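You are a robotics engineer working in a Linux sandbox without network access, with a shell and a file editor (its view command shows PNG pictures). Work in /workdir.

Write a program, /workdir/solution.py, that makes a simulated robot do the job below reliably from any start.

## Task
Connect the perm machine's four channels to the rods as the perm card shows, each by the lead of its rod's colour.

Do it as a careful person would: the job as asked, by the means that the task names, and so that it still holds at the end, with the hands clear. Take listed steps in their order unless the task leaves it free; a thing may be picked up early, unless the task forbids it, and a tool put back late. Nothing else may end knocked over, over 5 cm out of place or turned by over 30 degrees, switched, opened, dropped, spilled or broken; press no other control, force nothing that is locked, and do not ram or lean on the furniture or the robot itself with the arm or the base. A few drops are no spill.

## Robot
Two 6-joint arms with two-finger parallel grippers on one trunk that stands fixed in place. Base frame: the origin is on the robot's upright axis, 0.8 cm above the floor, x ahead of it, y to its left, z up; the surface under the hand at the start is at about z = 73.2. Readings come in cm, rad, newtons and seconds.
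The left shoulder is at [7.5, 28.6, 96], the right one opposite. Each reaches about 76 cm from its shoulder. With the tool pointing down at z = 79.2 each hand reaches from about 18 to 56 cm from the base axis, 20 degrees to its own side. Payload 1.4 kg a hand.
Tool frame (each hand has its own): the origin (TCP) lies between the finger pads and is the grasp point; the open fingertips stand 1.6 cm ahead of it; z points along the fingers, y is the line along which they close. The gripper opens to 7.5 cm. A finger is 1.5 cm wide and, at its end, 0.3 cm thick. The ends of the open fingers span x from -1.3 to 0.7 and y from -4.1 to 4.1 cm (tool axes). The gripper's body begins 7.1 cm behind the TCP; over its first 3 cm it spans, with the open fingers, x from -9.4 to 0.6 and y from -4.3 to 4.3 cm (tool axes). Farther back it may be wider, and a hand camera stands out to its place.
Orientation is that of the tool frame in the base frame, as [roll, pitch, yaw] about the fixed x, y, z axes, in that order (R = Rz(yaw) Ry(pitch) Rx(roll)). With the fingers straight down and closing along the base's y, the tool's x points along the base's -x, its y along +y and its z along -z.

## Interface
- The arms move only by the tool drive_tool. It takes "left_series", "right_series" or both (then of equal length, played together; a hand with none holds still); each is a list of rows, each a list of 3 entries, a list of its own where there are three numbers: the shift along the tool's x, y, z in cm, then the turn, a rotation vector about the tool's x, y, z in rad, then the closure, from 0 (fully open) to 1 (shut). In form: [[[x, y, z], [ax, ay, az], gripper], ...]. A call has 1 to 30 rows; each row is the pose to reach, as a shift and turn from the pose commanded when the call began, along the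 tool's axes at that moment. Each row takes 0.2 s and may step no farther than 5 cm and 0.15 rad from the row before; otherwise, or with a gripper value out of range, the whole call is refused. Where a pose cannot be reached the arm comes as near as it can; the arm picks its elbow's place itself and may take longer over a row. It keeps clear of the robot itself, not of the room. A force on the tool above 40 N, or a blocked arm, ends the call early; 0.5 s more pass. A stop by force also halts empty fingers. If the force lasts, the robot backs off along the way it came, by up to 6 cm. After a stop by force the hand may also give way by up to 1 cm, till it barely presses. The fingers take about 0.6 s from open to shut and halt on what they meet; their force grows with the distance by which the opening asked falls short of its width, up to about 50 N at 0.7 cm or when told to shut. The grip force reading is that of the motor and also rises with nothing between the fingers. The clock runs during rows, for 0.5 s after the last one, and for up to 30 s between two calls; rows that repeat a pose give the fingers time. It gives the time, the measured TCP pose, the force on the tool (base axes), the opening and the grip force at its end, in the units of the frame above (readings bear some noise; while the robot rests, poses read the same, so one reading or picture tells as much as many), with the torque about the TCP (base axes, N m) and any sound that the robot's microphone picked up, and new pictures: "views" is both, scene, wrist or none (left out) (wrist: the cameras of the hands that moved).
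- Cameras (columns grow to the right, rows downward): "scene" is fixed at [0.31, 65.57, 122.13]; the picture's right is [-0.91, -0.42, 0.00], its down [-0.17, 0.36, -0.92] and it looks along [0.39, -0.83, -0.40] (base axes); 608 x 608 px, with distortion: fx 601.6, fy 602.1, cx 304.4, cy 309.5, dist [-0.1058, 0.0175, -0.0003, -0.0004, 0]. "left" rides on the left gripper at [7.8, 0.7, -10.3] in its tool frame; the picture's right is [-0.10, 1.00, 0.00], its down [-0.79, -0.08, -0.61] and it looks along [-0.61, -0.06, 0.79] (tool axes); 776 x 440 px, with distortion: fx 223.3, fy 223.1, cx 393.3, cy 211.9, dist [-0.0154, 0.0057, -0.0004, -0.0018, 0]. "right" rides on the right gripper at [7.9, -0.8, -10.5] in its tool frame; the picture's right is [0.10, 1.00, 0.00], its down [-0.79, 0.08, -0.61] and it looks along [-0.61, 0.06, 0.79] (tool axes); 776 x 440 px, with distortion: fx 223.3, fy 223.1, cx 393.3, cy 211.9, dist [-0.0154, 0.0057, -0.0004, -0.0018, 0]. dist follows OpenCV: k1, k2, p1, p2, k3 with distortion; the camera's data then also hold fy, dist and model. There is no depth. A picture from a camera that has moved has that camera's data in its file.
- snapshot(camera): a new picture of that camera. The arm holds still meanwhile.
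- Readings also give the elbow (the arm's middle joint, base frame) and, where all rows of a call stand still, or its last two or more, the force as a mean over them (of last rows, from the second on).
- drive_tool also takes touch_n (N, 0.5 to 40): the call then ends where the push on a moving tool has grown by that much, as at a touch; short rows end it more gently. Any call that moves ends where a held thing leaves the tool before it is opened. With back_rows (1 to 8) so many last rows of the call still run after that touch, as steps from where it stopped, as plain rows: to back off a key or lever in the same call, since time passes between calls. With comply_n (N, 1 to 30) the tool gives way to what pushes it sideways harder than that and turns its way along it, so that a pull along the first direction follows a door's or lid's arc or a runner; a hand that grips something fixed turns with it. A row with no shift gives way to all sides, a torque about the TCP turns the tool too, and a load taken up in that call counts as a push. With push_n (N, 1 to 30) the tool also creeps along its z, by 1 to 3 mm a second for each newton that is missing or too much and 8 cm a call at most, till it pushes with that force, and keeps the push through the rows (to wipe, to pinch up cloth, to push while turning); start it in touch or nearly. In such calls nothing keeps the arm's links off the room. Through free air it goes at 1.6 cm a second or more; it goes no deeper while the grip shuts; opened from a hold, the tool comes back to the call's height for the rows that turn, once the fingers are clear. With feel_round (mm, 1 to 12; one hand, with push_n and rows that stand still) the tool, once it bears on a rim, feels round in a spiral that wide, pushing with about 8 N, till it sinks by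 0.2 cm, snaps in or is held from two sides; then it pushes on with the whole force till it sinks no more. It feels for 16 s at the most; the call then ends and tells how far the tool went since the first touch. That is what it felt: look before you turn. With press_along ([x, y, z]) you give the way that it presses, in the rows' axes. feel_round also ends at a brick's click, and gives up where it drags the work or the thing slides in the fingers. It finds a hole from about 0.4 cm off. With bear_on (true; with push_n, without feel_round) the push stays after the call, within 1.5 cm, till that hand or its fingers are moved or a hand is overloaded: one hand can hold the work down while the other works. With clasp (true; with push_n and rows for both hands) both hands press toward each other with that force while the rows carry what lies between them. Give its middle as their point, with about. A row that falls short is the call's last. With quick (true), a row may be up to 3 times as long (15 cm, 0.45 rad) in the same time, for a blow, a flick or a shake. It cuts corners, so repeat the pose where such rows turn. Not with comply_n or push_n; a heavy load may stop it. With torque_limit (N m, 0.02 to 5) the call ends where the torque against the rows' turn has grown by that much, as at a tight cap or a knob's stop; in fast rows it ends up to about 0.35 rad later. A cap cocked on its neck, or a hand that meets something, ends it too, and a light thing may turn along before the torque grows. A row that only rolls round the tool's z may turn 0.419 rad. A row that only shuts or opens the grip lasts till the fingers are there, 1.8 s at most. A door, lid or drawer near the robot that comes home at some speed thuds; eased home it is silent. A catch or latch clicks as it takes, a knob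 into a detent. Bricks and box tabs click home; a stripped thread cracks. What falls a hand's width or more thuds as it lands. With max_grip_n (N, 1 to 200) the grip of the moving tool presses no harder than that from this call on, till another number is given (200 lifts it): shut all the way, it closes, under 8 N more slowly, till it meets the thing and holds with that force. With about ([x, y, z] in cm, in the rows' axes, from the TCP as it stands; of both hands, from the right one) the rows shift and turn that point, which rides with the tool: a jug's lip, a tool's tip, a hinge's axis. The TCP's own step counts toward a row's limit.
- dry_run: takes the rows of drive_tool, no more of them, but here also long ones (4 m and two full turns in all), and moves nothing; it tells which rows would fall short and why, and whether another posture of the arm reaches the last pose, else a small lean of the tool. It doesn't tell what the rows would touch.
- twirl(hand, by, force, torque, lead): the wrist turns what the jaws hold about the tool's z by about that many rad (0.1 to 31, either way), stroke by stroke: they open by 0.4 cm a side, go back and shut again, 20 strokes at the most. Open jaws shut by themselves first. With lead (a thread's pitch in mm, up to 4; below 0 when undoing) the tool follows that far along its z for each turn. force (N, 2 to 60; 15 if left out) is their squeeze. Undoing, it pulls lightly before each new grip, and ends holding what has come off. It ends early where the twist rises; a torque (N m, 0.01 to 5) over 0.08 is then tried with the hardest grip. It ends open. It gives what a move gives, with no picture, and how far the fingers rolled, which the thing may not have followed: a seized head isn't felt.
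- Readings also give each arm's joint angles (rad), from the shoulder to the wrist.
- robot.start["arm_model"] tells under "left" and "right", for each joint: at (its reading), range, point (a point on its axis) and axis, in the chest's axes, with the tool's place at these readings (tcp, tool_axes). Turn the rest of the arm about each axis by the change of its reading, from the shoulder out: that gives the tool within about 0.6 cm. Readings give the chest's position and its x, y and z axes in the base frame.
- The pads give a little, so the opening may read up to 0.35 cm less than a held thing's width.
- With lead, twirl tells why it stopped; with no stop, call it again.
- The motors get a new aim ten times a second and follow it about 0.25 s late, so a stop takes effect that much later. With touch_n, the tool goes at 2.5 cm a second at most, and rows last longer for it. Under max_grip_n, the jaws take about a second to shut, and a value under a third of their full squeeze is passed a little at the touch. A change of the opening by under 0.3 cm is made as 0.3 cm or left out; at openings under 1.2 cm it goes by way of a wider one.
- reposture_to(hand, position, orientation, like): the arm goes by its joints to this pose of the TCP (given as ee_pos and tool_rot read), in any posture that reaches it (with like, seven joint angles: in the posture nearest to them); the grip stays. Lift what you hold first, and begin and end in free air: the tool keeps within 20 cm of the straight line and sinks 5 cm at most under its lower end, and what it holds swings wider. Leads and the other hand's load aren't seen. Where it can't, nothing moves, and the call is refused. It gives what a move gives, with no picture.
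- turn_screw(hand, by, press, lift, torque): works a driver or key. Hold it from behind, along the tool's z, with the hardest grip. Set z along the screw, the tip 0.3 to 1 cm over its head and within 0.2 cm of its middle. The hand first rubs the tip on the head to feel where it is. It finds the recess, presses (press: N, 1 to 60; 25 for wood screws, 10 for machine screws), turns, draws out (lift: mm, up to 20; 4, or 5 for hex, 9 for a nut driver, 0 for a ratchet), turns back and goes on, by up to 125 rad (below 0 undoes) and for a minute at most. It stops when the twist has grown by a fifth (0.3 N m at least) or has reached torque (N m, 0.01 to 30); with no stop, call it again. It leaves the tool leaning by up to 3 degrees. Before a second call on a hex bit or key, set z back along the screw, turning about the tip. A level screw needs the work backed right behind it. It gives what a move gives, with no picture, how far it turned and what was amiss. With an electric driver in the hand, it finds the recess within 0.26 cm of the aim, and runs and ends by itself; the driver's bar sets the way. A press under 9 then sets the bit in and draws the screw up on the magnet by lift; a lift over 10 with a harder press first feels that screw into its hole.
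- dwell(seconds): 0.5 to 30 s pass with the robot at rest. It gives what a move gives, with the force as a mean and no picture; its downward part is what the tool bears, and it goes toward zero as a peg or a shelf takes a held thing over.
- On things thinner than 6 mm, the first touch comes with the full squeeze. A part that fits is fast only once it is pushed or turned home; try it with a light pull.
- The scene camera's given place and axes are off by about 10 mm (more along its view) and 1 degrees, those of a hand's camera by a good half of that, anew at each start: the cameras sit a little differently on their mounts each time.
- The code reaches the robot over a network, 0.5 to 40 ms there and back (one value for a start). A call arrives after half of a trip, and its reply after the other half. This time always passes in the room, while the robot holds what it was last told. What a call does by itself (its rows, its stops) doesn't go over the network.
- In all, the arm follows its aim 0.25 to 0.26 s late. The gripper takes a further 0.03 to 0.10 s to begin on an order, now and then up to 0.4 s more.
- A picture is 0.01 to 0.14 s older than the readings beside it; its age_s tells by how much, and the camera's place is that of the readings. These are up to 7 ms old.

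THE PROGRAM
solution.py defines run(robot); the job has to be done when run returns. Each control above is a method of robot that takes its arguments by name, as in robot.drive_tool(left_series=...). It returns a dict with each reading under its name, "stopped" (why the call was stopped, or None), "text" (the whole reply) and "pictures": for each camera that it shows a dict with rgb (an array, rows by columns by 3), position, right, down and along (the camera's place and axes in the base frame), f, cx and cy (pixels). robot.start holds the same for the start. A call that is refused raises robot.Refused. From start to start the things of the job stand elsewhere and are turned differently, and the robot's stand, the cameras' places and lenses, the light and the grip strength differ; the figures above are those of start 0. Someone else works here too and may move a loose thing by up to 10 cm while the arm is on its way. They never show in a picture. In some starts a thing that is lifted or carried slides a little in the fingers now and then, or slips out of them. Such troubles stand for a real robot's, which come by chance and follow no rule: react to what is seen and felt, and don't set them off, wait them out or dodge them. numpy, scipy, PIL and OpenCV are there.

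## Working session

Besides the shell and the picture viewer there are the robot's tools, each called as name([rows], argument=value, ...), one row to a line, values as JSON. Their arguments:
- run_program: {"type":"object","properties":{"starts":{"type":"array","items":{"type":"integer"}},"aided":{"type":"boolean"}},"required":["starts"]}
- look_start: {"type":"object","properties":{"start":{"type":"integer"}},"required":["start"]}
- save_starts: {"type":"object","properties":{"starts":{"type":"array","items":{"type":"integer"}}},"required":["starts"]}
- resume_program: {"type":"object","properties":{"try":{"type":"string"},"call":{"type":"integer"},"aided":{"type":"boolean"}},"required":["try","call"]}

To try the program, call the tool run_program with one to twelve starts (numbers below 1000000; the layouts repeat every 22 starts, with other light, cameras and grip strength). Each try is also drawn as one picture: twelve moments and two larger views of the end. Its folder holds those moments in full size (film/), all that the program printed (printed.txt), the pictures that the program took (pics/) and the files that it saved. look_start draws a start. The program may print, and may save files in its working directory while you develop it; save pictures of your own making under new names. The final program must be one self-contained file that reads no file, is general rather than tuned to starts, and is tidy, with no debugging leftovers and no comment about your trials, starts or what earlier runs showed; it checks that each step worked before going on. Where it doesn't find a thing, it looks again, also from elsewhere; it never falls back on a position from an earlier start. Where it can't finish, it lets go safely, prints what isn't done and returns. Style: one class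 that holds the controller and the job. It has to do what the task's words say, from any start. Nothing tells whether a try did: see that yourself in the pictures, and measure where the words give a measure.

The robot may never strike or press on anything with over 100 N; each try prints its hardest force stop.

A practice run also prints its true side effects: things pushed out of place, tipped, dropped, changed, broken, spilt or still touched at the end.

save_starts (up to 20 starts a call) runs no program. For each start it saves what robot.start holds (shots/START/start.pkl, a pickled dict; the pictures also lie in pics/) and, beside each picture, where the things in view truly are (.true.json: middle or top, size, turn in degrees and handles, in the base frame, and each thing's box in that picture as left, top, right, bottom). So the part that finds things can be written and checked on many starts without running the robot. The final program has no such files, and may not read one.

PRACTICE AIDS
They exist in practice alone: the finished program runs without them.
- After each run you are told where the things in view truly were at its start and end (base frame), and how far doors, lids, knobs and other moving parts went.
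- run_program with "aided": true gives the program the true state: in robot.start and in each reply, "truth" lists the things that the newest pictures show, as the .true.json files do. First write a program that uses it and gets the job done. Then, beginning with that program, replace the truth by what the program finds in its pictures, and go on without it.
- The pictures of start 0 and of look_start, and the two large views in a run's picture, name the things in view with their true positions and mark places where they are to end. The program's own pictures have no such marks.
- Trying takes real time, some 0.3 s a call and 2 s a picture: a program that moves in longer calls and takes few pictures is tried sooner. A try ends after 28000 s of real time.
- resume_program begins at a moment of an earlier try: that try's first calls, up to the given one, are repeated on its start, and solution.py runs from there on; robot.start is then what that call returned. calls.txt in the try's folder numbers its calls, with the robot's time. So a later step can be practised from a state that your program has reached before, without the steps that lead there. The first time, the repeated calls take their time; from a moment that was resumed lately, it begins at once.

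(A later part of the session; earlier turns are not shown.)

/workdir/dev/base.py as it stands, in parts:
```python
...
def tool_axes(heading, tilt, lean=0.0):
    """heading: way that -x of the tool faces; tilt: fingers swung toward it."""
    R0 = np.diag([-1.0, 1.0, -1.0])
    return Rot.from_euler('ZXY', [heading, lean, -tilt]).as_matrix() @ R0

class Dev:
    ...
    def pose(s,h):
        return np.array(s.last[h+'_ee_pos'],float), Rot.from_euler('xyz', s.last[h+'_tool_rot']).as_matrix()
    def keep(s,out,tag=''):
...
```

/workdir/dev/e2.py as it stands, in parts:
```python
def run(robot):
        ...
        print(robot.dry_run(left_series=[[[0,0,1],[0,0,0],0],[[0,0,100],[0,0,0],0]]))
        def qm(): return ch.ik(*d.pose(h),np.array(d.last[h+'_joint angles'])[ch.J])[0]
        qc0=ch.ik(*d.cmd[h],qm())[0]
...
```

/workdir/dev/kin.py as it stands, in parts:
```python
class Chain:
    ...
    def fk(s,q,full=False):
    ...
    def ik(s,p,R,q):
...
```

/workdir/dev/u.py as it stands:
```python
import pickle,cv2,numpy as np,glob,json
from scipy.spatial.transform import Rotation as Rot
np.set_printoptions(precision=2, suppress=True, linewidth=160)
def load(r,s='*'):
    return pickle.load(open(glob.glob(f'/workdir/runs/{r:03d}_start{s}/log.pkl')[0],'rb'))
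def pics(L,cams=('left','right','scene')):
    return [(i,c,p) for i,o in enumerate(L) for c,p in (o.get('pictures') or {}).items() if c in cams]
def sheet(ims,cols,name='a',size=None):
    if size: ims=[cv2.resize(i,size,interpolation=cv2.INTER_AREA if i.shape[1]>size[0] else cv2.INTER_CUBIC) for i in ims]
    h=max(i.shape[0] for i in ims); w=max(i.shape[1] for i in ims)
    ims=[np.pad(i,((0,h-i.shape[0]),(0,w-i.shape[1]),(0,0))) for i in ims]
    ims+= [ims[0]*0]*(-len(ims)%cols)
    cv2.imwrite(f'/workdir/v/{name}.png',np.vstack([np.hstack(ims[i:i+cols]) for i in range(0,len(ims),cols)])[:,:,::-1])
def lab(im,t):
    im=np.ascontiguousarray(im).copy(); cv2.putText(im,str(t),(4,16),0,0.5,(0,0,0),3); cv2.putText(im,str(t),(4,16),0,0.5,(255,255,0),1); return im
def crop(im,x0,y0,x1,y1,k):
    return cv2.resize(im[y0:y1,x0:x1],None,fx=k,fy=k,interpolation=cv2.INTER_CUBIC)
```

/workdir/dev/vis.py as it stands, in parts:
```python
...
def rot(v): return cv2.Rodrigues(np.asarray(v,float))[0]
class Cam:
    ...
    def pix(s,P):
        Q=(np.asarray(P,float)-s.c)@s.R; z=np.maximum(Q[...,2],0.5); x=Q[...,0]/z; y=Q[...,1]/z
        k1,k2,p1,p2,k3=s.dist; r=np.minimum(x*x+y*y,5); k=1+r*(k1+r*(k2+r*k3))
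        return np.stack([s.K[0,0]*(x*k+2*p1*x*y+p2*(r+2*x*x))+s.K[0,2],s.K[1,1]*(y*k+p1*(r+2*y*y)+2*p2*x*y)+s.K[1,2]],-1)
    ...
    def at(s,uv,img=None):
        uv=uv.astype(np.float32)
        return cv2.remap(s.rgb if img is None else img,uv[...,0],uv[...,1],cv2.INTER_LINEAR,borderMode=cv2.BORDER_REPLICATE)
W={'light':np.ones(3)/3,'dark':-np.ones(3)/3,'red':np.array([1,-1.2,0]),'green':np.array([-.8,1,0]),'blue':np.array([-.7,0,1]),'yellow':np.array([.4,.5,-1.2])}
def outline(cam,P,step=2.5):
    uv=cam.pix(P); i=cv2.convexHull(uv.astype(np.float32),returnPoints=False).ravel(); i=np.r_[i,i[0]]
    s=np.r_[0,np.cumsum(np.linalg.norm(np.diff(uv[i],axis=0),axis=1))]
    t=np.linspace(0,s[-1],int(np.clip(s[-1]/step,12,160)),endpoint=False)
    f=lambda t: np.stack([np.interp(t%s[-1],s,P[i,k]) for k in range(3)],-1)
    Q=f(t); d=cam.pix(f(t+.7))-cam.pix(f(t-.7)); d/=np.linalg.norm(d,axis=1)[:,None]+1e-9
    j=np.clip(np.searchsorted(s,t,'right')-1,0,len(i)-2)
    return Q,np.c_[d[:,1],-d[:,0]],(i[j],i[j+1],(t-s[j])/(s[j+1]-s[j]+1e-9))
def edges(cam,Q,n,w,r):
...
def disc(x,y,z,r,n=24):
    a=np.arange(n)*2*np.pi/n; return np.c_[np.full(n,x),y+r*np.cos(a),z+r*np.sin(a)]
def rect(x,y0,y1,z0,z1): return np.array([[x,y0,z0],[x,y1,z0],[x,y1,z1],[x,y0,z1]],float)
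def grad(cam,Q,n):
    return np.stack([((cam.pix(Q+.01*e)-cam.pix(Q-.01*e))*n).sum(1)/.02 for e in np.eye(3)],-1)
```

View /workdir/v/a.png

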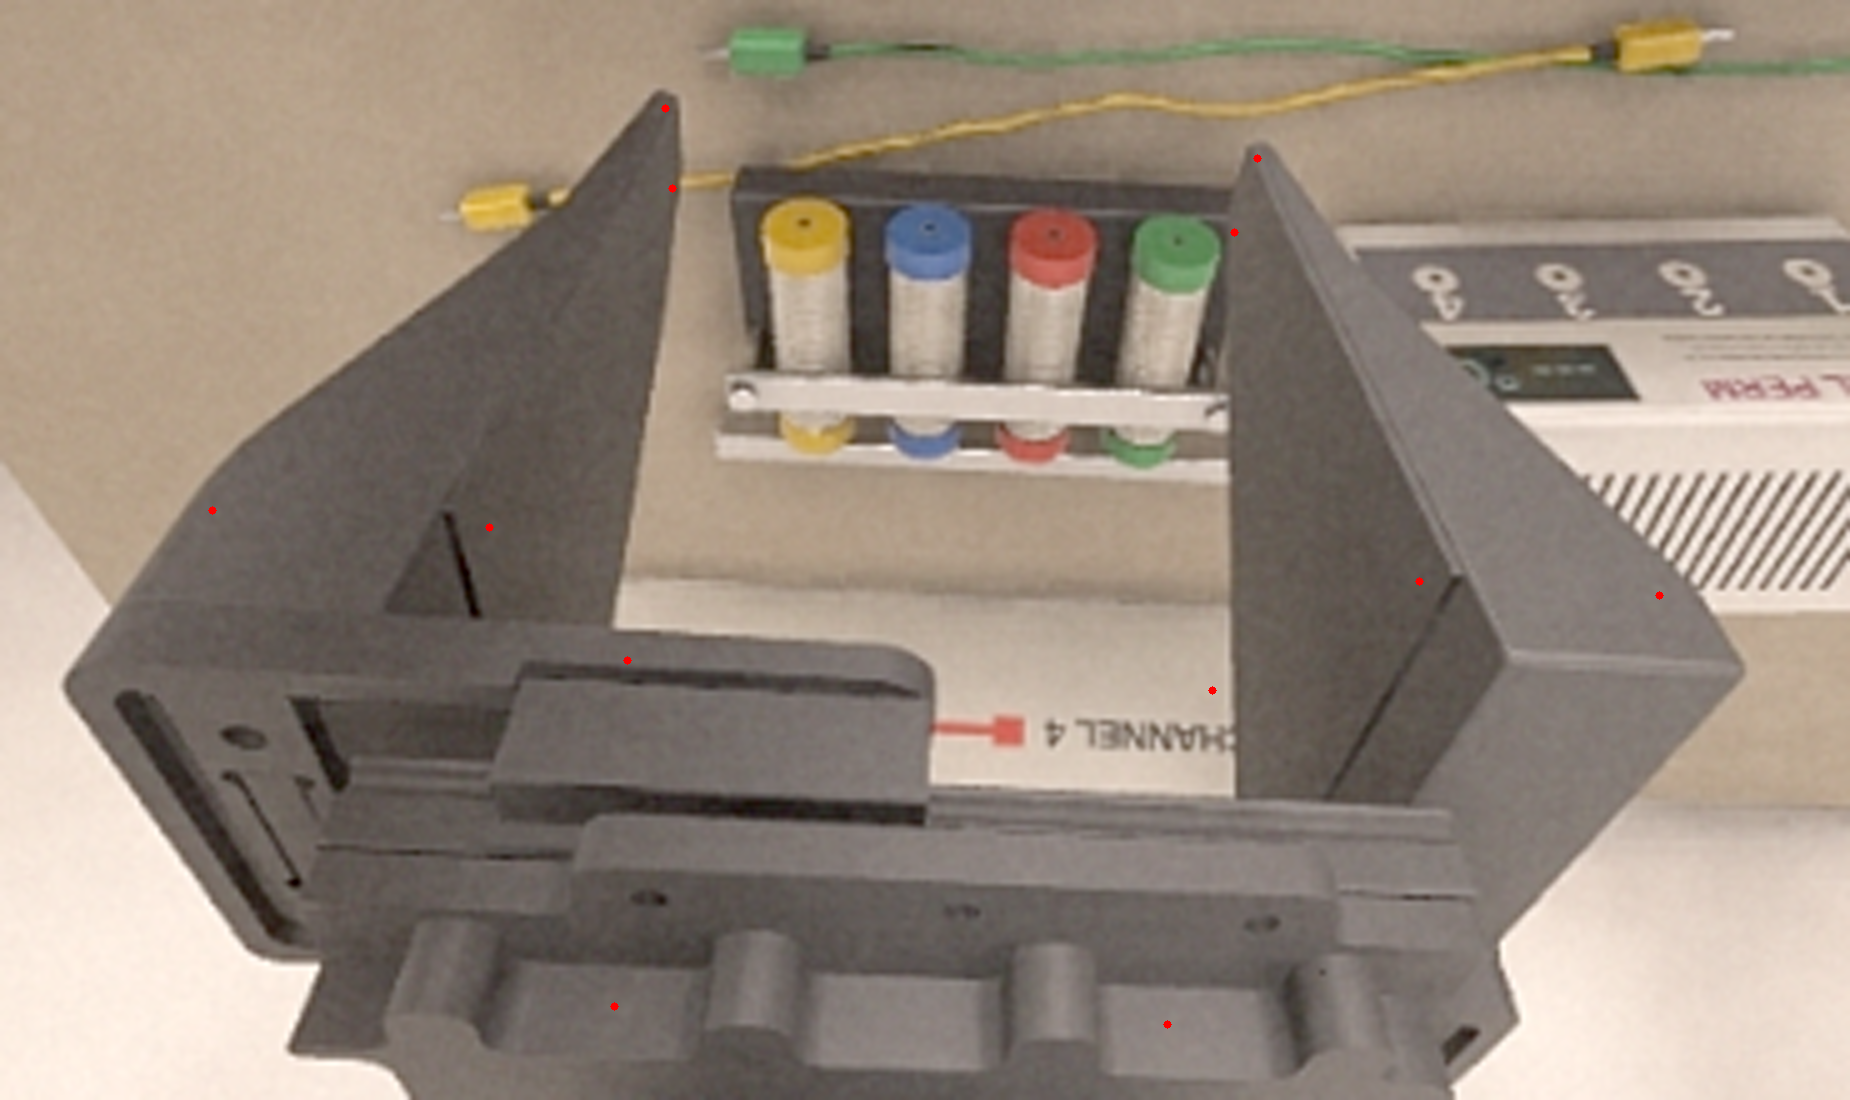

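```bash
cd /workdir/dev; cat > fing.py <<'EOF'
from vis import *
import os
items=[]
for s in sorted(map(int,os.listdir('../shots'))):
    D=pickle.load(open(f'../shots/{s}/start.pkl','rb'))
    for h in ('left','right'): items.append(((s,h),D,h))
for s in (0,3,13):
    L=load(6,s)
    for i,h in [(4,'left'),(6,'left'),(7,'left'),(9,'left'),(11,'left'),(23,'right'),(25,'right'),(26,'right'),(28,'right'),(30,'right')]: items.append(((s,h),L[i],h))
nom={}
for h in ('left','right'):
    cs=[];Rs=[]
    for k,D,hh in items:
        if hh!=h: continue
        cam=Cam(D['pictures'][h]); R=Rot.from_euler('xyz',D[h+'_tool_rot']).as_matrix()
        cs.append(R.T@(cam.c-D[h+'_ee_pos'])); Rs.append(R.T@cam.R)
    nom[h]=(np.mean(cs,0),Rot.from_matrix(Rs).mean().as_matrix()); print(nom[h][0],np.std(cs,0),np.round(nom[h][1],4).tolist())
V=np.array([(0.6,2.25,-5.4),(0.6,2.1,-4.2),(0.6,.85,-.9),(0.6,.15,1.6),(0.5,0,1.7),(-.6,0,1.6),(-4.2,0,-2.)]); V0=V.copy()
N=[4,10,8,1,4,12]
B=np.array([np.eye(7)[i]*(1-t)+np.eye(7)[i+1]*t for i,n in enumerate(N) for t in (np.arange(n)+.5)/n]); seg=np.repeat(range(6),N)
def samples(cam,w):
    Q=[];n=[]
    for sg in (1,-1):
        P=(V+[0,w/2,0])*[1,sg,1]; q=B@P; d=cam.pix(q+.01*np.diff(P,axis=0)[seg])-cam.pix(q); d/=np.linalg.norm(d,axis=1)[:,None]
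        Q.append(q); n.append(-sg*np.c_[d[:,1],-d[:,0]])
    return np.vstack(Q),np.vstack(n)
M={}; cams=[]
for k,D,h in items:
    cam=Cam(D['pictures'][h]); cam.rgb=cam.rgb.mean(2); cam.c,cam.R=nom[h]; cams.append(cam)
    if k in M: continue
    Q,n=samples(cam,7.5); g=cv2.GaussianBlur(np.log(cam.rgb+10),(0,0),1.5)
    a=np.arange(-2.4,2.5,.3); G=np.stack(np.meshgrid(a,a,a),-1).reshape(-1,3)
    uv=cam.pix(Q[None]-G[:,None]); sc=np.clip(cam.at(uv+3*n,g)-cam.at(uv-3*n,g),-.3,.5).mean(1)
    M[k]=np.r_[G[sc.argmax()],0,0,0]
keys=list(M)
class C3:
    pass
for it,r in enumerate([6,5,4,3,3,2,2,2,2,2]):
    nv=21+6*len(keys); H=np.zeros((nv,nv)); b=np.zeros(nv); rs=[]
    for (k,D,h),cam in zip(items,cams):
        cam.c=nom[h][0]+M[k][:3]; cam.R=rot(M[k][3:])@nom[h][1]; w=D[h+'_width']
        Q,n=samples(cam,w); g0=cam.rgb; cam.rgb=np.dstack([g0]*3); off,st,ins=edges(cam,Q,n,W['dark'],r); cam.rgb=g0
        g=grad(cam,Q,n); ok=ins&(st>3)
        if w<2: ok&=np.tile(seg<3,2)
        wt=ok/(1+(off/(r*.2))**2)**2/.4**2; J=np.zeros((len(Q),nv)); j=21+6*keys.index(k)
        J[:,j:j+3]=-g; J[:,j+3:j+6]=-np.cross(Q-cam.c,g)
        gs=g*np.repeat([[1,1,1],[1,-1,1]],len(B),0); J[:,:21]=(np.vstack([B,B])[:,:,None]*gs[:,None]).reshape(-1,21)
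        H+=J.T@(J*wt[:,None]); b+=J.T@(wt*off); rs.append(np.median(abs(off[ok])))
    pv=np.full((7,3),1/.1**2); pr=np.r_[pv.ravel(),np.tile([1/.6**2]*3+[1/.012**2]*3,len(keys))]
    x=np.r_[(V-V0).ravel(),np.concatenate([M[k] for k in keys])]
    dx=np.linalg.solve(H+np.diag(pr),b-pr*x); V+=dx[:21].reshape(7,3)
    for i,k in enumerate(keys): M[k]=M[k]+dx[21+6*i:27+6*i]
print(np.percentile(rs,[10,50,90,100])); print(V)
A=np.array([M[k] for k in keys])*[1,1,1,57.3,57.3,57.3]; print(A.mean(0),A.std(0),abs(A).max(0))
Ac=np.array([np.r_[nom[k[1]][1].T@M[k][:3],nom[k[1]][1].T@M[k][3:]*57.3] for k in keys]); print('cam axes',Ac.std(0),abs(Ac).max(0))
for k in keys:
    if k[0] in (0,3,13,8): print(k,M[k]*[1,1,1,57.3,57.3,57.3])
pickle.dump((nom,M),open('mounts.pkl','wb'))
EOF
python3 fing.py
```

```text
[  7.92   0.78 -10.46] [0.08 0.02 0.07] [[-0.0974, -0.7868, -0.6094], [0.9952, -0.0773, -0.0594], [-0.0004, -0.6123, 0.7906]]
[  7.93  -0.72 -10.54] [0.02 0.02 0.02] [[0.0973, -0.7869, -0.6094], [0.9953, 0.0769, 0.0597], [-0.0001, -0.6123, 0.7906]]
[0.08 0.11 0.88 1.16]
[[ 0.65  2.26 -5.4 ]
 [ 0.63  2.18 -4.62]
 [ 0.63  0.68 -1.02]
 [ 0.64  0.21  1.63]
 [ 0.54 -0.03  1.76]
 [-0.68 -0.07  1.56]
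 [-3.97  0.09 -2.2 ]]
[-0.15  0.03  0.29 -0.08  0.03 -0.08] [0.52 0.36 0.65 0.29 0.36 0.31] [1.66 0.88 2.34 0.86 1.06 0.96]
cam axes [0.37 0.36 0.75 0.38 0.3  0.28] [0.88 1.23 2.47 1.09 1.07 0.81]
(0, 'left') [ 0.65 -0.05 -0.86 -0.35  0.17 -0.29]
(0, 'right') [-0.11 -0.02 -0.36 -0.05  0.41 -0.13]
(3, 'left') [-1.12  0.16  0.47  0.1  -0.08 -0.15]
(3, 'right') [ 0.11  0.43  0.63 -0.65 -0.38 -0.96]
(8, 'left') [-0.07  0.03  0.14 -0.29 -0.11  0.03]
(8, 'right') [-1.28 -0.24  1.51  0.25  0.06 -0.04]
(13, 'left') [-0.58  0.17 -0.25 -0.47 -0.41 -0.03]
(13, 'right') [-0.43 -0.08 -0.19 -0.32 -0.12 -0.79]
```

```bash
cd /workdir/dev; cat >> fing.py <<'EOF'
for (k,D,h),cam,r_ in zip(items,cams,rs):
    w=D[h+'_width']
    if r_>.25 or w<7:
        Q,n=samples(cam,w); g0=cam.rgb; cam.rgb=np.dstack([g0]*3); off,st,ins=edges(cam,Q,n,W['dark'],4); cam.rgb=g0
        g=grad(cam,Q,n); ok=np.tile(seg<3,2); dy=(off/abs(g[:,1]))[ok].reshape(2,-1)
        print(k,w,round(r_,2),np.median(dy[:,:8],1),np.median(dy[:,-8:],1))
EOF
python3 fing.py | tail -26
```

```text
(13, 'right') [-0.43 -0.08 -0.19 -0.32 -0.12 -0.79]
(33, 'left') 7.49 0.35 [ 0.01 -0.03] [0.09 0.08]
(0, 'left') 0.0 0.89 [-0.09  0.  ] [-0.07 -0.01]
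(0, 'left') 0.0 0.93 [-0.08  0.01] [-0.07 -0.  ]
(0, 'left') 1.49 1.08 [0.02 0.09] [0.16 0.08]
(0, 'left') 3.01 0.5 [0.01 0.06] [0.   0.05]
(0, 'right') 0.0 0.91 [-0.05 -0.04] [-0.06 -0.03]
(0, 'right') 0.0 0.84 [-0.05 -0.03] [-0.06 -0.03]
(0, 'right') 1.49 0.72 [0.04 0.05] [0.03 0.05]
(0, 'right') 3.01 0.4 [0.05 0.03] [0.   0.02]
(3, 'left') 0.0 0.63 [ 0.01 -0.11] [-0.01 -0.1 ]
(3, 'left') 0.0 0.78 [ 0.01 -0.11] [-0.  -0.1]
(3, 'left') 1.51 1.08 [0.09 0.01] [ 0.08 -0.01]
(3, 'left') 2.99 0.73 [ 0.08 -0.01] [0.06 0.  ]
(3, 'right') 0.0 1.1 [-0.09  0.  ] [-0.08 -0.01]
(3, 'right') 0.0 0.98 [-0.08  0.01] [-0.08 -0.01]
(3, 'right') 1.51 1.16 [0.01 0.08] [0.   0.08]
(3, 'right') 2.99 0.65 [0.05 0.07] [-0.01  0.07]
(13, 'left') 0.0 0.67 [ 0.01 -0.09] [-0.01 -0.09]
(13, 'left') 0.0 1.09 [ 0.01 -0.1 ] [-0.   -0.09]
(13, 'left') 1.5 0.89 [ 0.09 -0.01] [0.08 0.01]
(13, 'left') 3.01 0.6 [0.07 0.03] [ 0.06 -0.  ]
(13, 'right') 0.0 0.96 [-0.08  0.  ] [-0.08 -0.02]
(13, 'right') 0.0 1.01 [-0.08  0.01] [-0.09 -0.02]
(13, 'right') 1.5 0.75 [0.03 0.09] [0.01 0.07]
(13, 'right') 3.01 0.57 [0.   0.06] [-0.01  0.05]
```

```bash
cd /workdir/dev; cat > geo.py <<'EOF'
from vis import *
import time,sys
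nom,M=pickle.load(open('mounts.pkl','rb'))
TR={0:((52.7,3.3,9),(54,-22.1,5),73.2),3:((55.5,8.3,0),(56.4,-15.2,-1),74.0),13:((62,-6.4,-4),(59.2,-30.9,-11),74.7)}
G=dict(mp=4.8,mz=3.8,mr=.8,by=9.9,b0=1.3,b1=6.2,d0=-9.7,d1=-2.2,d2=7.3,d3=10.1,mx=0.,hp=4.8,hz=3.6,hr=1.6,hd=1.4,hx=0.2,hw=10.5,hh=2.0,hole=.22,mh=.25)
def parts(kind,G):
    ys=np.array([1.5,.5,-.5,-1.5])
    if kind==0:
        return [(disc(G['mx'],y*G['mp'],G['mz'],G['mr']),'light') for y in ys]+[(rect(0,-G['by'],G['by'],G['b0'],G['b1']),'dark'),(rect(0,G['d0'],G['d1'],G['d2'],G['d3']),'dark')]
    return [(np.vstack([disc(G['hx']+x,y*G['hp'],G['hz'],G['hr'],36) for x in (0,G['hd'])]),c) for y,c in zip(ys,['green','red','blue','yellow'])]
S=3
def template(kind):
    y,z=np.meshgrid(np.arange(10.4,-10.41,-1/S/3),np.arange(11 if kind==0 else 6.2,.3,-1/S/3))
    r=np.hypot((y%4.8)-2.4,z-3.7); r[abs(y)>9.6]=9
    if kind==0:
        t=np.ones_like(y); t[(abs(y)<9.9)&(z>1.3)&(z<6.2)]=.45; t[(y>-9.7)&(y<-2.2)&(z>7.3)&(z<10.1)]=.15; t[(r<.8)&(r>.25)]=.95; t[(abs(y%4.8-2.4)<.4)&(z>4.7)&(z<6)]=.7
    else: t=1.*(r<1.6)
    return cv2.resize(t.astype(np.float32),None,fx=1/3,fy=1/3,interpolation=cv2.INTER_AREA)
def detect(cam,kind,o,R):
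    rgb=cam.rgb; f=rgb.mean(2) if kind==0 else np.clip(((rgb.max(2)-rgb.min(2))/(rgb.max(2)+10)-.3)*4,0,1)
    T=template(kind); best=(-1,)
    y,z=np.meshgrid(np.arange(20,-20,-1/S),np.arange(19,-8,-1/S))
    for dx in (-3,-1.5,0,1.5,3):
      for roll in (-.12,-.06,0,.06,.12):
        P=o+(np.stack([0*y+dx,y,z],-1)@rot([roll,0,0]).T)@R.T; uv=cam.pix(P)
        sc=cv2.matchTemplate(cam.at(uv,f),T,cv2.TM_CCOEFF_NORMED); i,j=np.unravel_index(sc.argmax(),sc.shape)
        if sc[i,j]>best[0]:
            I=np.array([(0,0),(0,T.shape[1]-1),(T.shape[0]-1,0),(T.shape[0]-1,T.shape[1]-1)])
            best=(sc[i,j],uv[i+I[:,0],j+I[:,1]],np.c_[0*I[:,0],10.3-I[:,1]/S,(10.9 if kind==0 else 6.1)-I[:,0]/S])
    return best
def gmask(h,s,w,p):
    cam=Cam(p); cam.c=nom[h][0]+M[s,h][:3]; cam.R=rot(M[s,h][3:])@nom[h][1]
    m=np.zeros(cam.rgb.shape[:2],np.uint8)
    F=np.array([(.65,2.3,-5.5),(.65,2.2,-4.6),(.64,.2,1.7),(.54,0,1.76),(-.7,0,1.6),(-7,0,-5.5),(.6,0,-5.5)])+[0,w/2,0]
    for P in (F,F*[1,-1,1],np.array([(x,y,z) for x in (.7,-9.4) for y in (-max(4.4,w/2+2.3),max(4.4,w/2+2.3)) for z in (-5.2,-7)]),np.array([(x,y,z) for x in (-.5,-9.4) for y in (-4.4,4.4) for z in (-6,-10)])):
        cv2.fillConvexPoly(m,cv2.convexHull(cam.pix(P).astype(np.int32)),1)
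    return cv2.dilate(m,np.ones((7,7),np.uint8)).astype(np.float32)
obs=[]
for s in (0,3,13):
    L=load(6,s)
    for i,h,p in pics(L,('left','right')):
        for kind in (0,1):
            cam=Cam(p); Rt=Rot.from_euler('xyz',L[i][h+'_tool_rot']).as_matrix(); cam.c=cam.c+Rt@M[s,h][:3]; cam.R=rot(Rt@M[s,h][3:])@cam.R
            t=TR[s][kind]; R=rot([0,0,np.radians(t[2])]); o=np.array([t[0],t[1],TR[s][2]])+R@[-6,0,0]
            cam.mask=gmask(h,s,L[i][h+'_width'],p)
            Q=o+np.vstack([q for q,_ in parts(kind,G)])@R.T; uv=cam.pix(Q); cl=(cam.c-o)@R
            if (cam.at(uv[None],cam.mask)>0).mean()>.3 or uv.min()<0 or uv[:,0].max()>775 or uv[:,1].max()>439 or abs(cl[1])>-cl[0]*1.3 or cl[2]>30: continue
            sc,u,X=detect(cam,kind,o,R)
            if sc<.55: continue
            cam.c0=cl; cam.R0=R.T@cam.R; cam.c=cl.copy(); cam.R=cam.R0.copy()
            for _ in range(5):
                XX=np.repeat(X,2,0); n=np.tile(np.eye(2),(4,1)); g=grad(cam,XX,n); J=-np.c_[g,np.cross(XX-cam.c,g)]; e=(u-cam.pix(X)).ravel()
                pr=np.array([1]*3+[400]*3); x=np.r_[cam.c-cam.c0,Rot.from_matrix(cam.R@cam.R0.T).as_rotvec()]
                d=np.linalg.solve(J.T@J/9+np.diag(pr),J.T@e/9-pr*x); cam.c+=d[:3]; cam.R=rot(d[3:])@cam.R
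            cam.rgb=p['rgb']; cam.mask=cam.mask.astype(np.uint8)
            obs.append(dict(s=s,i=i,h=h,kind=kind,cam=cam,sc=sc,q=L[i][h+'_joint angles'],o=o,R=R,ee=L[i][h+'_ee_pos'],rot=L[i][h+'_tool_rot']))
names=['mr','by','b0','b1','d0','d1','d2','d3','mx','hr','hd']
for it,r in enumerate([6,5,4,3,3,3,2,2,2,2,2,2]):
    Hs=np.diag([1/.1**2]*len(names))*(1e6 if it<2 else 1); bs=np.zeros(len(names))
    for ob in obs:
        cam=ob['cam']; u8=cam.rgb; cam.rgb=u8.astype(np.float32); Js=[];es=[];ws=[]
        PP=parts(ob['kind'],G); dP=[parts(ob['kind'],{**G,k:G[k]+1}) for k in names]
        for ip,(P,c) in enumerate(PP):
            Q,n,(a,b,t)=outline(cam,P); off,st,ins=edges(cam,Q,n,W[c],r); ok=ins&(st>2.5)&(cam.at(cam.pix(Q)[None],cam.mask)[0]==0)
            g=grad(cam,Q,n); Jg=[(((d[ip][0]-P)[a]*(1-t[:,None])+(d[ip][0]-P)[b]*t[:,None])*g).sum(1) for d in dP]
            Js.append(np.c_[-g,-np.cross(Q-cam.c,g),np.array(Jg).T][ok]); es.append(off[ok])
        cam.rgb=u8
        J=np.vstack(Js); e=np.concatenate(es); w=1/(1+(e/(r*.35))**2)**2/.4**2
        H=J.T@(J*w[:,None]); b=J.T@(w*e); pr=np.array([.25]*3+[100]*3); x=np.r_[cam.c-cam.c0,Rot.from_matrix(cam.R@cam.R0.T).as_rotvec()]
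        ob['H']=H[:6,:6].copy(); ob['res']=np.median(abs(e))
        H[:6,:6]+=np.diag(pr); b[:6]-=pr*x; Ai=np.linalg.inv(H[:6,:6]); ob['sys']=(Ai,H[:6,6:],b[:6])
        if ob['res']<.6 or it<5: Hs+=H[6:,6:]-H[6:,:6]@Ai@H[:6,6:]; bs+=b[6:]-H[6:,:6]@Ai@b[:6]
    dg=np.linalg.solve(Hs,bs)
    for k,v in zip(names,dg): G[k]+=v
    for ob in obs:
        Ai,Bm,b=ob['sys']; d=Ai@(b-Bm@dg); ob['cam'].c+=d[:3]; ob['cam'].R=rot(d[3:])@ob['cam'].R
print({k:round(v,3) for k,v in G.items()})
for ob in obs:
    cam=ob['cam']
    if ob['s']==0: print(ob['s'],ob['i'],ob['h'][0],ob['kind'],round(ob['sc'],2),round(ob['res'],2),cam.c0,cam.c-cam.c0,np.degrees(Rot.from_matrix(cam.R@cam.R0.T).as_rotvec()))
    cam.rgb=cam.mask=None
print(len(obs),np.percentile([o['res'] for o in obs],[10,50,90,100]))
pickle.dump(obs,open('obs.pkl','wb'))
EOF
time python3 geo.py
```

```text
{'mp': 4.8, 'mz': 3.8, 'mr': np.float64(0.813), 'by': np.float64(9.968), 'b0': np.float64(1.641), 'b1': np.float64(6.373), 'd0': np.float64(-9.442), 'd1': np.float64(-2.096), 'd2': np.float64(7.647), 'd3': np.float64(10.632), 'mx': np.float64(-0.027), 'hp': 4.8, 'hz': 3.6, 'hr': np.float64(1.588), 'hd': np.float64(1.312), 'hx': 0.2, 'hw': 10.5, 'hh': 2.0, 'hole': 0.22, 'mh': 0.25}
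0 4 l 0 0.71 0.11 [-27.21   1.69  21.64] [-0.4  -0.24 -0.43] [-3.58  0.53  5.73]
0 4 l 1 0.66 0.17 [-26.33  24.79  21.64] [-0.39 -0.89 -0.86] [-3.41 -0.14  6.6 ]
0 5 l 0 0.78 0.07 [-25.65   0.37  16.85] [-0.28 -0.19 -0.36] [-5.07  1.07  4.33]
0 5 l 1 0.75 0.21 [-24.68  23.58  16.85] [-0.26 -0.8  -1.12] [-5.02 -0.29  5.09]
0 6 l 0 0.8 0.08 [-20.55   1.13  15.99] [-0.51 -0.32 -0.4 ] [-5.48  1.23  3.35]
0 6 l 1 0.63 0.64 [-19.65  24.7   15.99] [ 0.6   0.4  -1.12] [-5.75  0.12  0.65]
0 7 l 0 0.77 0.1 [-17.91   0.78  16.22] [-0.51 -0.42 -0.39] [-5.34  0.97  3.87]
0 8 l 0 0.6 0.09 [-20.67   0.59  11.68] [-0.24 -0.15 -0.28] [-5.13  1.32  4.14]
0 8 l 1 0.66 0.94 [-19.73  24.14  11.68] [ 0.92 -0.57 -3.46] [-6.01 -5.61  1.54]
0 9 l 1 0.65 0.56 [-19.04  23.79   9.09] [ 4.11  0.68 -0.49] [-2.1   0.4  -0.03]
0 11 l 0 0.58 0.24 [-19.78  -5.09   9.07] [ 2.29 -3.48  3.18] [-5.12 13.27  3.47]
0 11 l 1 0.74 0.25 [-18.44  18.54   9.07] [ 0.   -0.59 -0.87] [-4.92  0.45  4.9 ]
0 13 l 1 0.62 0.8 [-23.6   24.24  22.6 ] [ 1.61  2.95 -1.62] [-3.48 -0.94 -0.11]
0 14 l 1 0.59 0.49 [-22.79  24.32  21.34] [ 2.8   2.59 -0.87] [-2.13  1.06 -0.  ]
0 15 l 0 0.6 0.12 [-25.    13.86  18.28] [-0.64  0.28 -0.13] [-4.18  3.17  4.24]
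0 16 l 0 0.63 0.09 [-24.77 -13.82  18.94] [ 0.68 -0.53 -0.6 ] [-3.52 -1.48  6.23]
0 17 l 0 0.61 0.09 [-24.07 -15.13  17.91] [ 0.86 -0.53 -0.6 ] [-3.51 -1.76  6.24]
0 18 l 0 0.6 0.07 [-24.08 -15.24  17.87] [ 0.91 -0.52 -0.61] [-3.49 -1.75  6.22]
0 20 l 0 0.71 0.07 [-14.1   13.98  24.79] [-1.12  0.13  0.04] [-2.41  3.88  5.53]
0 23 r 0 0.82 0.07 [-28.65 -23.74  22.04] [-0.58  0.59 -0.  ] [-2.02 -1.07 -0.82]
0 23 r 1 0.78 0.17 [-25.99  -0.68  22.04] [0.2  0.15 0.09] [-1.96 -0.28 -0.29]
0 24 r 0 0.81 0.07 [-27.84 -23.75  16.24] [-0.58  0.67  0.03] [-1.75 -0.77 -1.33]
0 24 r 1 0.84 0.15 [-25.19  -0.64  16.24] [0.15 0.13 0.27] [-1.59  0.39 -0.69]
0 25 r 0 0.8 0.07 [-23.03 -24.11  15.82] [-0.63  0.78  0.04] [-1.71 -0.72 -1.21]
0 25 r 1 0.82 0.15 [-20.36  -0.66  15.82] [-0.29  0.14 -0.44] [-1.39 -1.23 -0.3 ]
0 26 r 0 0.8 0.07 [-20.26 -24.2   15.94] [-0.6   0.8   0.01] [-1.8  -0.76 -1.15]
0 26 r 1 0.82 0.18 [-17.59  -0.56  15.94] [-0.31  0.33 -0.49] [-1.66 -1.4  -0.52]
0 27 r 0 0.77 0.07 [-22.67 -24.22  11.53] [-0.61  0.64  0.03] [-1.82 -0.77 -1.44]
0 27 r 1 0.84 0.18 [-19.99  -0.74  11.53] [-0.03  0.13 -0.12] [-1.66 -0.31 -0.66]
0 28 r 0 0.71 0.07 [-22.04 -24.21   8.81] [-0.65  0.68  0.05] [-1.84 -0.67 -1.41]
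0 28 r 1 0.81 0.19 [-19.36  -0.69   8.81] [0.06 0.17 0.35] [-1.61  1.12 -0.56]
0 29 r 0 0.73 0.08 [-21.61 -18.42   8.85] [-0.58  0.66  0.01] [-1.75 -0.89 -1.32]
0 29 r 1 0.8 0.17 [-19.34   5.12   8.85] [-0.26  0.18 -0.74] [-1.42 -2.2  -0.63]
0 30 r 1 0.75 0.24 [-19.4   -6.66   8.56] [-0.15  0.11 -0.74] [-1.9  -1.65 -0.17]
0 31 r 0 0.71 0.07 [-22.2  -24.26   8.46] [-0.66  0.65  0.03] [-1.85 -0.66 -1.3 ]
0 31 r 1 0.78 0.16 [-19.52  -0.76   8.46] [-0.01  0.14  0.22] [-1.62  0.78 -0.43]
0 32 r 0 0.8 0.08 [-26.61 -24.04  23.12] [-0.37  0.66 -0.12] [-2.36 -1.1   0.31]
0 33 r 0 0.8 0.08 [-25.9  -24.02  20.88] [-0.24  0.66 -0.18] [-2.38 -1.15  0.63]
0 34 r 1 0.74 0.22 [-24.07 -13.91  18.61] [-0.08 -0.11  0.06] [-2.18  0.04 -0.06]
0 35 r 1 0.75 0.13 [-24.58  13.42  18.33] [0.5  0.36 0.19] [-1.72  0.19  0.07]
0 39 r 0 0.82 0.07 [-27.76 -26.29  22.16] [-0.59  0.65 -0.05] [-2.2  -0.98 -0.58]
0 39 r 1 0.78 0.14 [-24.92  -3.16  22.16] [0.49 0.06 0.48] [-1.92  0.78  0.1 ]
122 [0.07 0.14 0.39 1.61]
numpy/_core/fromnumeric.py:3860: RuntimeWarning: Mean of empty slice.
  return _methods._mean(a, axis=axis, dtype=dtype,
numpy/_core/_methods.py:144: RuntimeWarning: invalid value encountered in scalar divide
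  ret = ret.dtype.type(ret / rcount)

real	0m19.711s
user	0m19.217s
sys	0m0.269s
```

```bash
cd /workdir/dev; cat > cal.py <<'EOF'
from vis import *
import sys
obs=[o for o in pickle.load(open('obs.pkl','rb')) if o['res']<(.16 if o['kind']==0 else .22) and o['sc']>.6]
st={s:load(6,s)[0] for s in (0,3,13)}
ch={(s,h):Chain(st[s],h) for s in st for h in ('left','right')}; keys=list(ch); S=list(st)
def torque(c,q):
    p,R,J,P=c.fk(q,True); A=J[3:].T
    pts=[((P[1]+P[2])/2,1.5,1),((P[2]+P[3])/2,1.0,2),(P[3]*.3+P[4]*.7,.45,3),(P[5],.4,4),(p+R@[-4,0,-9],.75,5)]
    return np.array([sum(m*-.0981*np.cross(A[i],x-P[i])[2] for x,m,l in pts if l>=i) for i in range(6)]),P,A
n=6*12+3*12+6+4; rows=[]
for o in obs:
    c=ch[o['s'],o['h']]; q=np.array(o['q'])[c.J]; tau,P,A=torque(c,q); cam=o['cam']; R=o['R']
    cw=o['o']+R@(cam.c+cam.c0)/2; y=np.r_[R@(cam.c-cam.c0),R@Rot.from_matrix(cam.R@cam.R0.T).as_rotvec()]
    o['tau']=tau; o['y']=y; o['cw']=cw; o['qq']=q
x=np.zeros(n)
def build(x):
  rows=[]
  for o in obs:
    c=ch[o['s'],o['h']]; k=keys.index((o['s'],o['h']))*12; cw=o['cw']; R=o['R']; cam=o['cam']
    _,P,A=torque(c,o['qq']+.5*(x[k:k+6]+x[108:114]*o['tau']))
    Jq=np.vstack([np.cross(A,cw-P).T,A.T]); J=np.zeros((6,n)); J[:,k:k+6]=Jq; Rc=R@cam.R; J[:3,k+6:k+9]=Rc; J[3:,k+9:k+12]=Rc
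    j=72+S.index(o['s'])*12+6*o['kind']; J[:3,j:j+3]=-np.eye(3); J[:3,j+3:j+6]=-np.cross(np.eye(3),cw-(o['o']+R@[6,0,0])).T; J[3:,j+3:j+6]=-np.eye(3)
    J[:,108:114]=Jq*o['tau']; J[:3,114+2*o['kind']]=-R[:,0]; J[2,115+2*o['kind']]=-1
    T=np.kron(np.eye(2),R); C=T@np.linalg.inv(o['H']/ (1 if o['kind']==0 else 6)+1e-6*np.eye(6))@T.T
    rows.append((J,o['y'],C,Jq))
  return rows
pr=1/np.r_[np.tile([.05]*6+[.2]*3+[.006]*3,6),np.tile([.04,.04,.05,.006,.006,.005],6),[.02]*6,[.5]*4]**2
def solve(sig,rows):
    H=np.diag(pr); b=np.zeros(n); ll=0
    for J,y,C,Jq in rows:
        Sg=C+Jq@np.diag(sig**2)@Jq.T; Wi=np.linalg.inv(Sg); H=H+J.T@Wi@J; b+=J.T@Wi@y; ll+=y@Wi@y+np.linalg.slogdet(Sg)[1]
    x=np.linalg.solve(H,b); return x,ll-b@x+np.linalg.slogdet(H)[1],H
for _ in range(3): rows=build(x); x=solve(np.full(6,.004),rows)[0]
from scipy.optimize import minimize
r=minimize(lambda l: solve(np.exp(l),rows)[1],np.log(np.full(6,.003)),method='Powell',options=dict(xtol=.05,maxiter=4)); sig=np.exp(r.x)
x,ll,H=solve(sig,rows); sd=np.sqrt(np.diag(np.linalg.inv(H)))
np.set_printoptions(precision=1)
print('noise mrad',sig*1000,'flex mrad/Nm',x[108:114]*1000,sd[108:114]*1000,'dx dz mm',x[114:]*10,sd[114:]*10)
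for i,k in enumerate(keys): print(k,x[i*12:i*12+6]*1000,'sd',sd[i*12:i*12+6]*1000,x[i*12+6:i*12+9]*10,x[i*12+9:i*12+12]*1000)
print(x[72:108].reshape(6,6)*[10,10,10,57,57,57])
for o,(J,y,C,Jq) in zip(obs,rows):
    if o['s']==3 and o['kind']==0:
        D=np.diag(sig**2+.002**2); print(o['i'],o['h'][0],1000*D@Jq.T@np.linalg.solve(C+Jq@D@Jq.T,y-J@x),o['tau'])
EOF
time python3 cal.py
```

```text
noise mrad [10.   7.3 11.6  5.8  9.2  7. ] flex mrad/Nm [ 0.   3.4  0.7 10.2  0.3 -0.3] [20.   0.7  2.4  3.3 10.4 20. ] dx dz mm [ 1.1  4.7 -1.3  6.1] [1.4 1.8 1.4 1.9]
(0, 'left') [-12.8 -38.3   7.    2.5 -18.  117.2] sd [ 4.9 10.  15.7  9.2  5.9  7.6] [ 3.  -0.3 -2.1] [-4.4 -2.3 -8.4]
(0, 'right') [ 18.7 -34.6   4.4 -15.4  39.9   0.3] sd [ 5.5  9.6 12.4  7.9  7.   6.9] [ 0.6  1.7 -1.7] [-0.8 -0.7 -1.5]
(3, 'left') [ -7.9  19.7 -87.1  97.4  12.8 -39. ] sd [ 5.6 10.3 15.8 10.3  6.8  7.9] [-0.7 -0.8  1.2] [ 0.7  7.1 -1.5]
(3, 'right') [ 11.  -53.3  20.3 -31.9  -2.9 -46.7] sd [ 4.8 10.1 13.4  6.8  6.   7. ] [-0.3  0.2 -2.4] [ 2.2 -3.1 -2.6]
(13, 'left') [  3.4 -39.5 -13.2  26.8  15.8  -3.2] sd [ 4.3 11.9 16.8  8.   6.1  7.4] [-2.8 -0.5  4. ] [-2.5  4.4  7.4]
(13, 'right') [  4.1 -60.6  27.2 -35.6   7.2  27.5] sd [ 5.2 10.  13.6  7.9  7.1  7. ] [-0.2  1.  -3.4] [-3.7 -0.7  0.1]
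[[ 0.  -0.1 -0.3  0.2 -0.   0.7]
 [-0.   0.1  0.1 -0.   0.1 -0.1]
 [-0.2  0.   0.6  0.4 -0.  -0.1]
 [ 0.2 -0.  -0.4  0.3 -0.2  0.3]
 [ 0.2  0.4 -0.3  0.2  0.1 -0.2]
 [-0.2 -0.2  0.3  0.1  0.3  0.4]]
4 l [-17.4   0.7   6.4  -2.4 -12.8 -11.7] [ 0.   7.1  5.7  0.8 -0.2 -0. ]
5 l [-15.6  -3.8  15.6  -4.8 -14.7  -7.7] [ 0.   6.8  5.5  1.  -0.3 -0. ]
6 l [ -7.  -11.2  20.7 -11.4 -18.2  -9.8] [ 0.   7.6  5.6  1.2 -0.2  0. ]
7 l [ -4.7 -14.   17.5  -9.3 -14.1  -7.3] [ 0.   8.5  5.7  1.2 -0.2 -0. ]
11 l [ 77.9  28.7 -59.   21.4  63.2  49.1] [ 0.   9.7  5.   1.1 -0.3 -0. ]
16 l [-12.6  -2.6  -3.8   6.4   0.8  -5.4] [ 0.   9.9  5.3  0.3 -0.4 -0. ]
20 l [-4.4  8.8 -3.3  2.8 -9.4 -0.9] [ 0.   7.3  5.9  0.9 -0.   0. ]
23 r [-1.1  3.  -1.9  0.5 -0.4  0.3] [ 0.   6.   5.7  0.8 -0.1  0. ]
24 r [ 1.3  4.2 -4.2  4.2  2.4  4.4] [ 0.   5.7  5.5  1.1 -0.2 -0. ]
25 r [ 4.3  1.8 -2.2  0.6  1.4  2.1] [ 0.   6.7  5.6  1.3 -0.2  0. ]
27 r [-3.   2.8 -1.6 -3.  -1.9 -0.1] [ 0.   7.5  5.   1.2 -0.2 -0. ]
28 r [ 3.5  0.9 -0.3 -2.1 -0.2  1.9] [ 0.   7.9  4.6  1.2 -0.2 -0. ]
29 r [ 0.6  0.3 -0.9 -1.9 -0.4  1.7] [ 0.   8.7  4.8  1.2 -0.2 -0. ]
32 r [ 0.   0.6  0.3 -2.7 -1.1 -3.4] [ 0.   7.9  5.2  0.4 -0.   0. ]
33 r [-0.9  2.2 -1.5 -3.3 -1.4 -3. ] [0.  8.7 4.7 0.1 0.  0. ]
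real	0m1.750s
user	0m1.724s
sys	0m0.208s
```

```bash
cd /workdir/dev; python3 - <<'EOF'
s=open('cal.py').read()
s=s.replace("from scipy.optimize import minimize","""while True:
    rows=build(x); x=solve(np.full(6,.004),rows)[0]
    m=[(y-J@x)@np.linalg.solve(C+Jq@Jq.T*.004**2,y-J@x) for J,y,C,Jq in rows]; i=int(np.argmax(m))
    if m[i]<18: break
    o=obs.pop(i); print('drop',o['s'],o['i'],o['kind'],round(m[i]),end='; ')
from scipy.optimize import minimize""").replace("if o['s']==3 and","if o['s']==0 and")
open('cal.py','w').write(s)
EOF
python3 cal.py
```

```text
drop 3 11 0 959; drop 13 11 0 489; noise mrad [2.5 1.6 0.  0.3 0.9 0.3] flex mrad/Nm [ 0.   1.  -0.3  8.8 11.4 -1.5] [20.   0.2  0.4  0.9  4.1 20. ] dx dz mm [-1.7 -2.3 -2.1  1.1] [0.7 1.  0.6 1. ]
(0, 'left') [-16.3  -6.7  13.3  -2.1 -20.  123.6] sd [1.8 4.2 3.9 2.5 2.1 5.9] [ 2.2 -1.5 -3.8] [ 0.5 -3.6 -8.1]
(0, 'right') [ 23.9  -5.4   6.2 -19.1  41.8  -3.4] sd [1.8 4.4 2.9 2.8 2.1 5.7] [-1.4  0.8 -1.9] [ 1.6 -1.6  1. ]
(3, 'left') [-12.2  41.4 -43.7  72.7   8.6 -20.9] sd [2.  4.8 4.8 3.1 2.4 6. ] [1.1 2.4 1.4] [-8.7 -3.4 -3.8]
(3, 'right') [ 17.2 -18.9  21.4 -38.3  -0.3 -52.4] sd [1.9 4.3 3.4 2.3 1.9 5.7] [-2.4 -0.9 -3.3] [ 2.4 -5.3 -2. ]
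(13, 'left') [-1.3  0.2  4.5 17.2  7.3 10.4] sd [1.8 4.6 4.3 2.7 2.4 5.8] [-2.1  0.6  1.4] [-10.    5.3   7.6]
(13, 'right') [ 11.8 -23.5  27.8 -44.1   6.3  18.1] sd [1.9 4.4 3.4 2.7 2.3 5.7] [-3.4  0.5 -4.4] [-5.  -6.1  0.4]
[[-0.  -0.4 -0.5 -0.   0.6  1. ]
 [ 0.1  0.   0.2 -0.2  0.2  0.3]
 [-0.4 -0.4  1.1  0.   0.2  0.3]
 [ 0.   0.8 -0.5 -0.1 -0.3  0.6]
 [ 0.5  0.4 -0.6 -0.1  0.5  0.4]
 [-0.1 -0.   0.3 -0.4  0.5  0.9]]
4 l [-0.7  0.7  0.3  0.2  2.5 -1.4] [ 0.   8.5  5.5  0.5 -0.3  0. ]
5 l [-1.4 -0.7  0.1  0.2  0.4 -0.4] [ 0.   8.5  5.4  0.7 -0.4 -0. ]
6 l [ 4.7 -0.3 -0.3  0.1 -2.  -0.9] [ 0.   8.9  5.5  0.9 -0.4  0. ]
7 l [ 4.4 -0.7  0.1 -0.3 -0.2  1. ] [ 0.   9.5  5.6  0.9 -0.3 -0. ]
15 l [ 5.  -1.5 -0.3  0.2 -1.6 -1.3] [ 0.   6.1  5.4  1.  -0.1 -0. ]
16 l [-4.3  0.7  0.3  0.1  1.   1.2] [ 0.  12.2  5.2 -0.  -0.4 -0. ]
17 l [-4.7  0.6  0.3 -0.1 -0.1  1.5] [ 0.  12.5  5.1 -0.1 -0.4 -0. ]
18 l [-4.9  1.3  0.1 -0.8  0.3  0.9] [ 0.  12.5  5.1 -0.1 -0.4 -0. ]
20 l [ 2.5 -0.8  0.2  0.5 -0.8 -0.5] [ 0.   8.7  5.9  0.9  0.1 -0. ]
23 r [-2.4 -1.8 -0.   1.1 -1.8 -0.7] [ 0.   4.2  5.8  1.  -0.  -0. ]
24 r [-1.1  0.2  0.   0.4 -0.6  1. ] [ 0.   3.8  5.5  1.3 -0.1 -0. ]
25 r [ 3.4  0.2 -0.5  0.   0.3  0. ] [ 0.   5.1  5.5  1.4 -0.  -0. ]
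26 r [ 3.   1.  -0.9 -1.   0.6  0.4] [ 0.   6.2  5.5  1.3 -0.  -0. ]
27 r [-2.4 -0.2 -0.3 -0.1  0.4 -0. ] [ 0.   5.9  4.6  1.3 -0.  -0. ]
28 r [-0.8 -0.8  0.3  0.3  0.9  0.5] [ 0.   6.5  4.1  1.3 -0.  -0. ]
29 r [-1.1  0.   0.   0.4  0.1 -0. ] [ 0.   6.8  4.2  1.3 -0.1 -0. ]
31 r [-1.2 -0.7  0.8  0.4 -0.4 -0.7] [ 0.   6.5  4.   1.3 -0.  -0. ]
32 r [ 1.9  0.4  0.   0.  -0.1 -1.2] [ 0.   6.4  5.1  0.4 -0.   0. ]
33 r [ 0.5  1.2 -0.7 -0.9 -0.3 -0.7] [ 0.   7.2  4.5  0.1 -0.   0. ]
39 r [ 1.7  0.   0.3  0.1 -0.5 -0.8] [ 0.   4.6  5.8  0.9  0.  -0. ]
```

```bash
cd /workdir/dev; cat > reach.py <<'EOF'
from vis import *
exec(open('base.py').read())
st=load(6,0)[0]; ch=Chain(st,'left')
for hd,tl,z in ((90,45,75.5),(65,45,75.5),(115,45,75.5),(0,45,78.5),(90,0,75.5),(-90,0,75.5),(-90,45,75.5)):
    print('heading',hd,'tilt',tl,' y=55..-25')
    for x in range(68,20,-7):
        row=[]
        for y in range(55,-26,-8):
            az=np.arctan2(y-30,x-6); 
            q,e=ch.ik(np.array([x,y,z]),tool_axes(np.radians(hd),np.radians(tl)),np.clip([-az,.6,1.8,.6,1.57,(np.radians(hd)-az)],ch.range[:,0],ch.range[:,1]))
            m=np.minimum(q-ch.range[:,0],ch.range[:,1]-q)
            row.append('  --  ' if e>.05 else f'{m.min():.2f}/{m.argmin()+1}')
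        print(x,*row)
EOF
python3 reach.py
```

```text
heading 90 tilt 45  y=55..-25
68   --     --     --     --     --     --     --     --     --     --     --  
61   --     --     --     --     --     --     --     --     --     --     --  
54 0.80/5 0.73/6 0.50/6 0.27/6 0.06/6   --     --     --     --     --     --  
47 0.82/5 0.77/6 0.50/6 0.23/6   --     --     --     --     --     --     --  
40 0.85/5 0.78/5 0.50/6 0.18/6   --     --     --     --     --     --     --  
33 0.74/3 0.65/3 0.51/6 0.11/6   --     --     --     --     --     --     --  
26 0.46/3 0.34/3 0.38/3   --     --     --     --     --     --     --     --  
heading 65 tilt 45  y=55..-25
68   --     --     --     --     --     --     --     --     --     --     --  
61 0.87/2 0.92/5 0.85/5 0.80/5 0.55/4   --     --     --     --     --     --  
54 1.02/5 0.93/5 0.85/5 0.79/5 0.65/6 0.43/6   --     --     --     --     --  
47 1.06/5 0.95/5 0.85/5 0.78/5 0.57/6 0.33/6 0.14/6   --     --     --     --  
40 0.83/3 0.71/3 0.70/3 0.77/5 0.46/6 0.20/6 0.00/6   --     --     --     --  
33 0.56/3 0.41/3 0.39/3 0.52/3 0.31/6 0.03/6   --     --     --     --     --  
26 0.33/3 0.14/3 0.11/3 0.28/3 0.08/6   --     --     --     --     --     --  
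heading 115 tilt 45  y=55..-25
68   --     --     --     --     --     --     --     --     --     --     --  
61   --     --     --     --     --     --     --     --     --     --     --  
54   --     --     --     --     --     --     --     --     --     --     --  
47 0.39/6 0.16/6   --     --     --     --     --     --     --     --     --  
40 0.48/6 0.21/6   --     --     --     --     --     --     --     --     --  
33 0.59/6 0.28/6   --     --     --     --     --     --     --     --     --  
26 0.72/3 0.39/6   --     --     --     --     --     --     --     --     --  
heading 0 tilt 45  y=55..-25
68   --   0.85/3 0.96/2 1.00/2 0.98/2 0.89/2 0.47/3   --     --     --     --  
61 1.02/2 1.15/2 1.22/2 1.24/2 1.23/2 1.17/2 1.06/2 0.83/3   --     --     --  
54 1.15/5 1.21/3 1.07/3 1.02/3 1.05/3 1.17/3 1.17/5 1.08/5 0.82/3   --     --  
47 1.09/5 0.90/3 0.75/3 0.69/3 0.73/3 0.86/3 1.07/3 1.02/5 0.96/5 0.32/3   --  
40 0.89/3 0.64/3 0.47/3 0.40/3 0.44/3 0.59/3 0.82/3 0.96/5 0.90/5 0.86/5   --  
33 0.71/3 0.42/3 0.21/3 0.12/3 0.18/3 0.36/3 0.63/3 0.88/5 0.84/5 0.82/5   --  
26 0.60/3 0.27/3 0.00/3   --     --   0.20/3 0.51/3 0.81/5 0.79/5 0.78/5   --  
heading 90 tilt 0  y=55..-25
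68   --     --     --     --     --     --     --     --     --     --     --  
61   --     --     --     --     --     --     --     --     --     --     --  
54   --   0.33/4 0.52/4 0.59/4 0.43/6 0.27/6 0.12/6   --     --     --     --  
47 0.49/4 0.68/4 0.78/4 0.62/6 0.43/6 0.24/6 0.06/6   --     --     --     --  
40 0.72/4 0.87/4 0.86/6 0.65/6 0.41/6 0.19/6   --     --     --     --     --  
33 0.87/4 1.01/4 0.83/3 0.69/6 0.39/6 0.11/6   --     --     --     --     --  
26 0.99/4 0.80/3 0.57/3 0.43/3 0.36/6 0.00/6   --     --     --     --     --  
heading -90 tilt 0  y=55..-25
68   --     --     --     --     --     --     --     --     --     --     --  
61   --     --     --     --     --     --     --     --     --     --     --  
54 0.08/6 0.23/6 0.39/6 0.56/6 0.55/4 0.40/4   --     --     --     --     --  
47 0.02/6 0.19/6 0.38/6 0.57/6 0.76/6 0.71/4 0.55/4   --     --     --     --  
40   --   0.13/6 0.35/6 0.59/6 0.81/6 0.90/4 0.76/4 0.56/4   --     --     --  
33   --   0.05/6 0.32/6 0.61/6 0.80/3 0.98/3 0.91/4 0.74/4 0.45/4   --     --  
26   --     --   0.26/6 0.41/3 0.52/3 0.73/3 1.01/3 0.85/4 0.61/4   --     --  
heading -90 tilt 45  y=55..-25
68   --     --     --     --     --     --     --     --     --     --     --  
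61   --     --     --     --     --     --     --     --     --     --     --  
54   --     --     --   0.21/6 0.44/6 0.67/6 0.79/5 0.84/5 0.43/3   --     --  
47   --     --     --   0.17/6 0.43/6 0.70/6 0.81/5 0.87/5 0.93/5 0.71/3   --  
40   --     --     --   0.11/6 0.42/6 0.75/6 0.83/5 0.90/5 0.98/5 1.00/2 0.56/3
33   --     --     --   0.02/6 0.40/6 0.64/3 0.70/3 0.87/3 1.05/5 1.12/5 0.91/2
26   --     --     --     --   0.37/6 0.34/3 0.42/3 0.62/3 0.89/3 1.20/5 1.04/2
```

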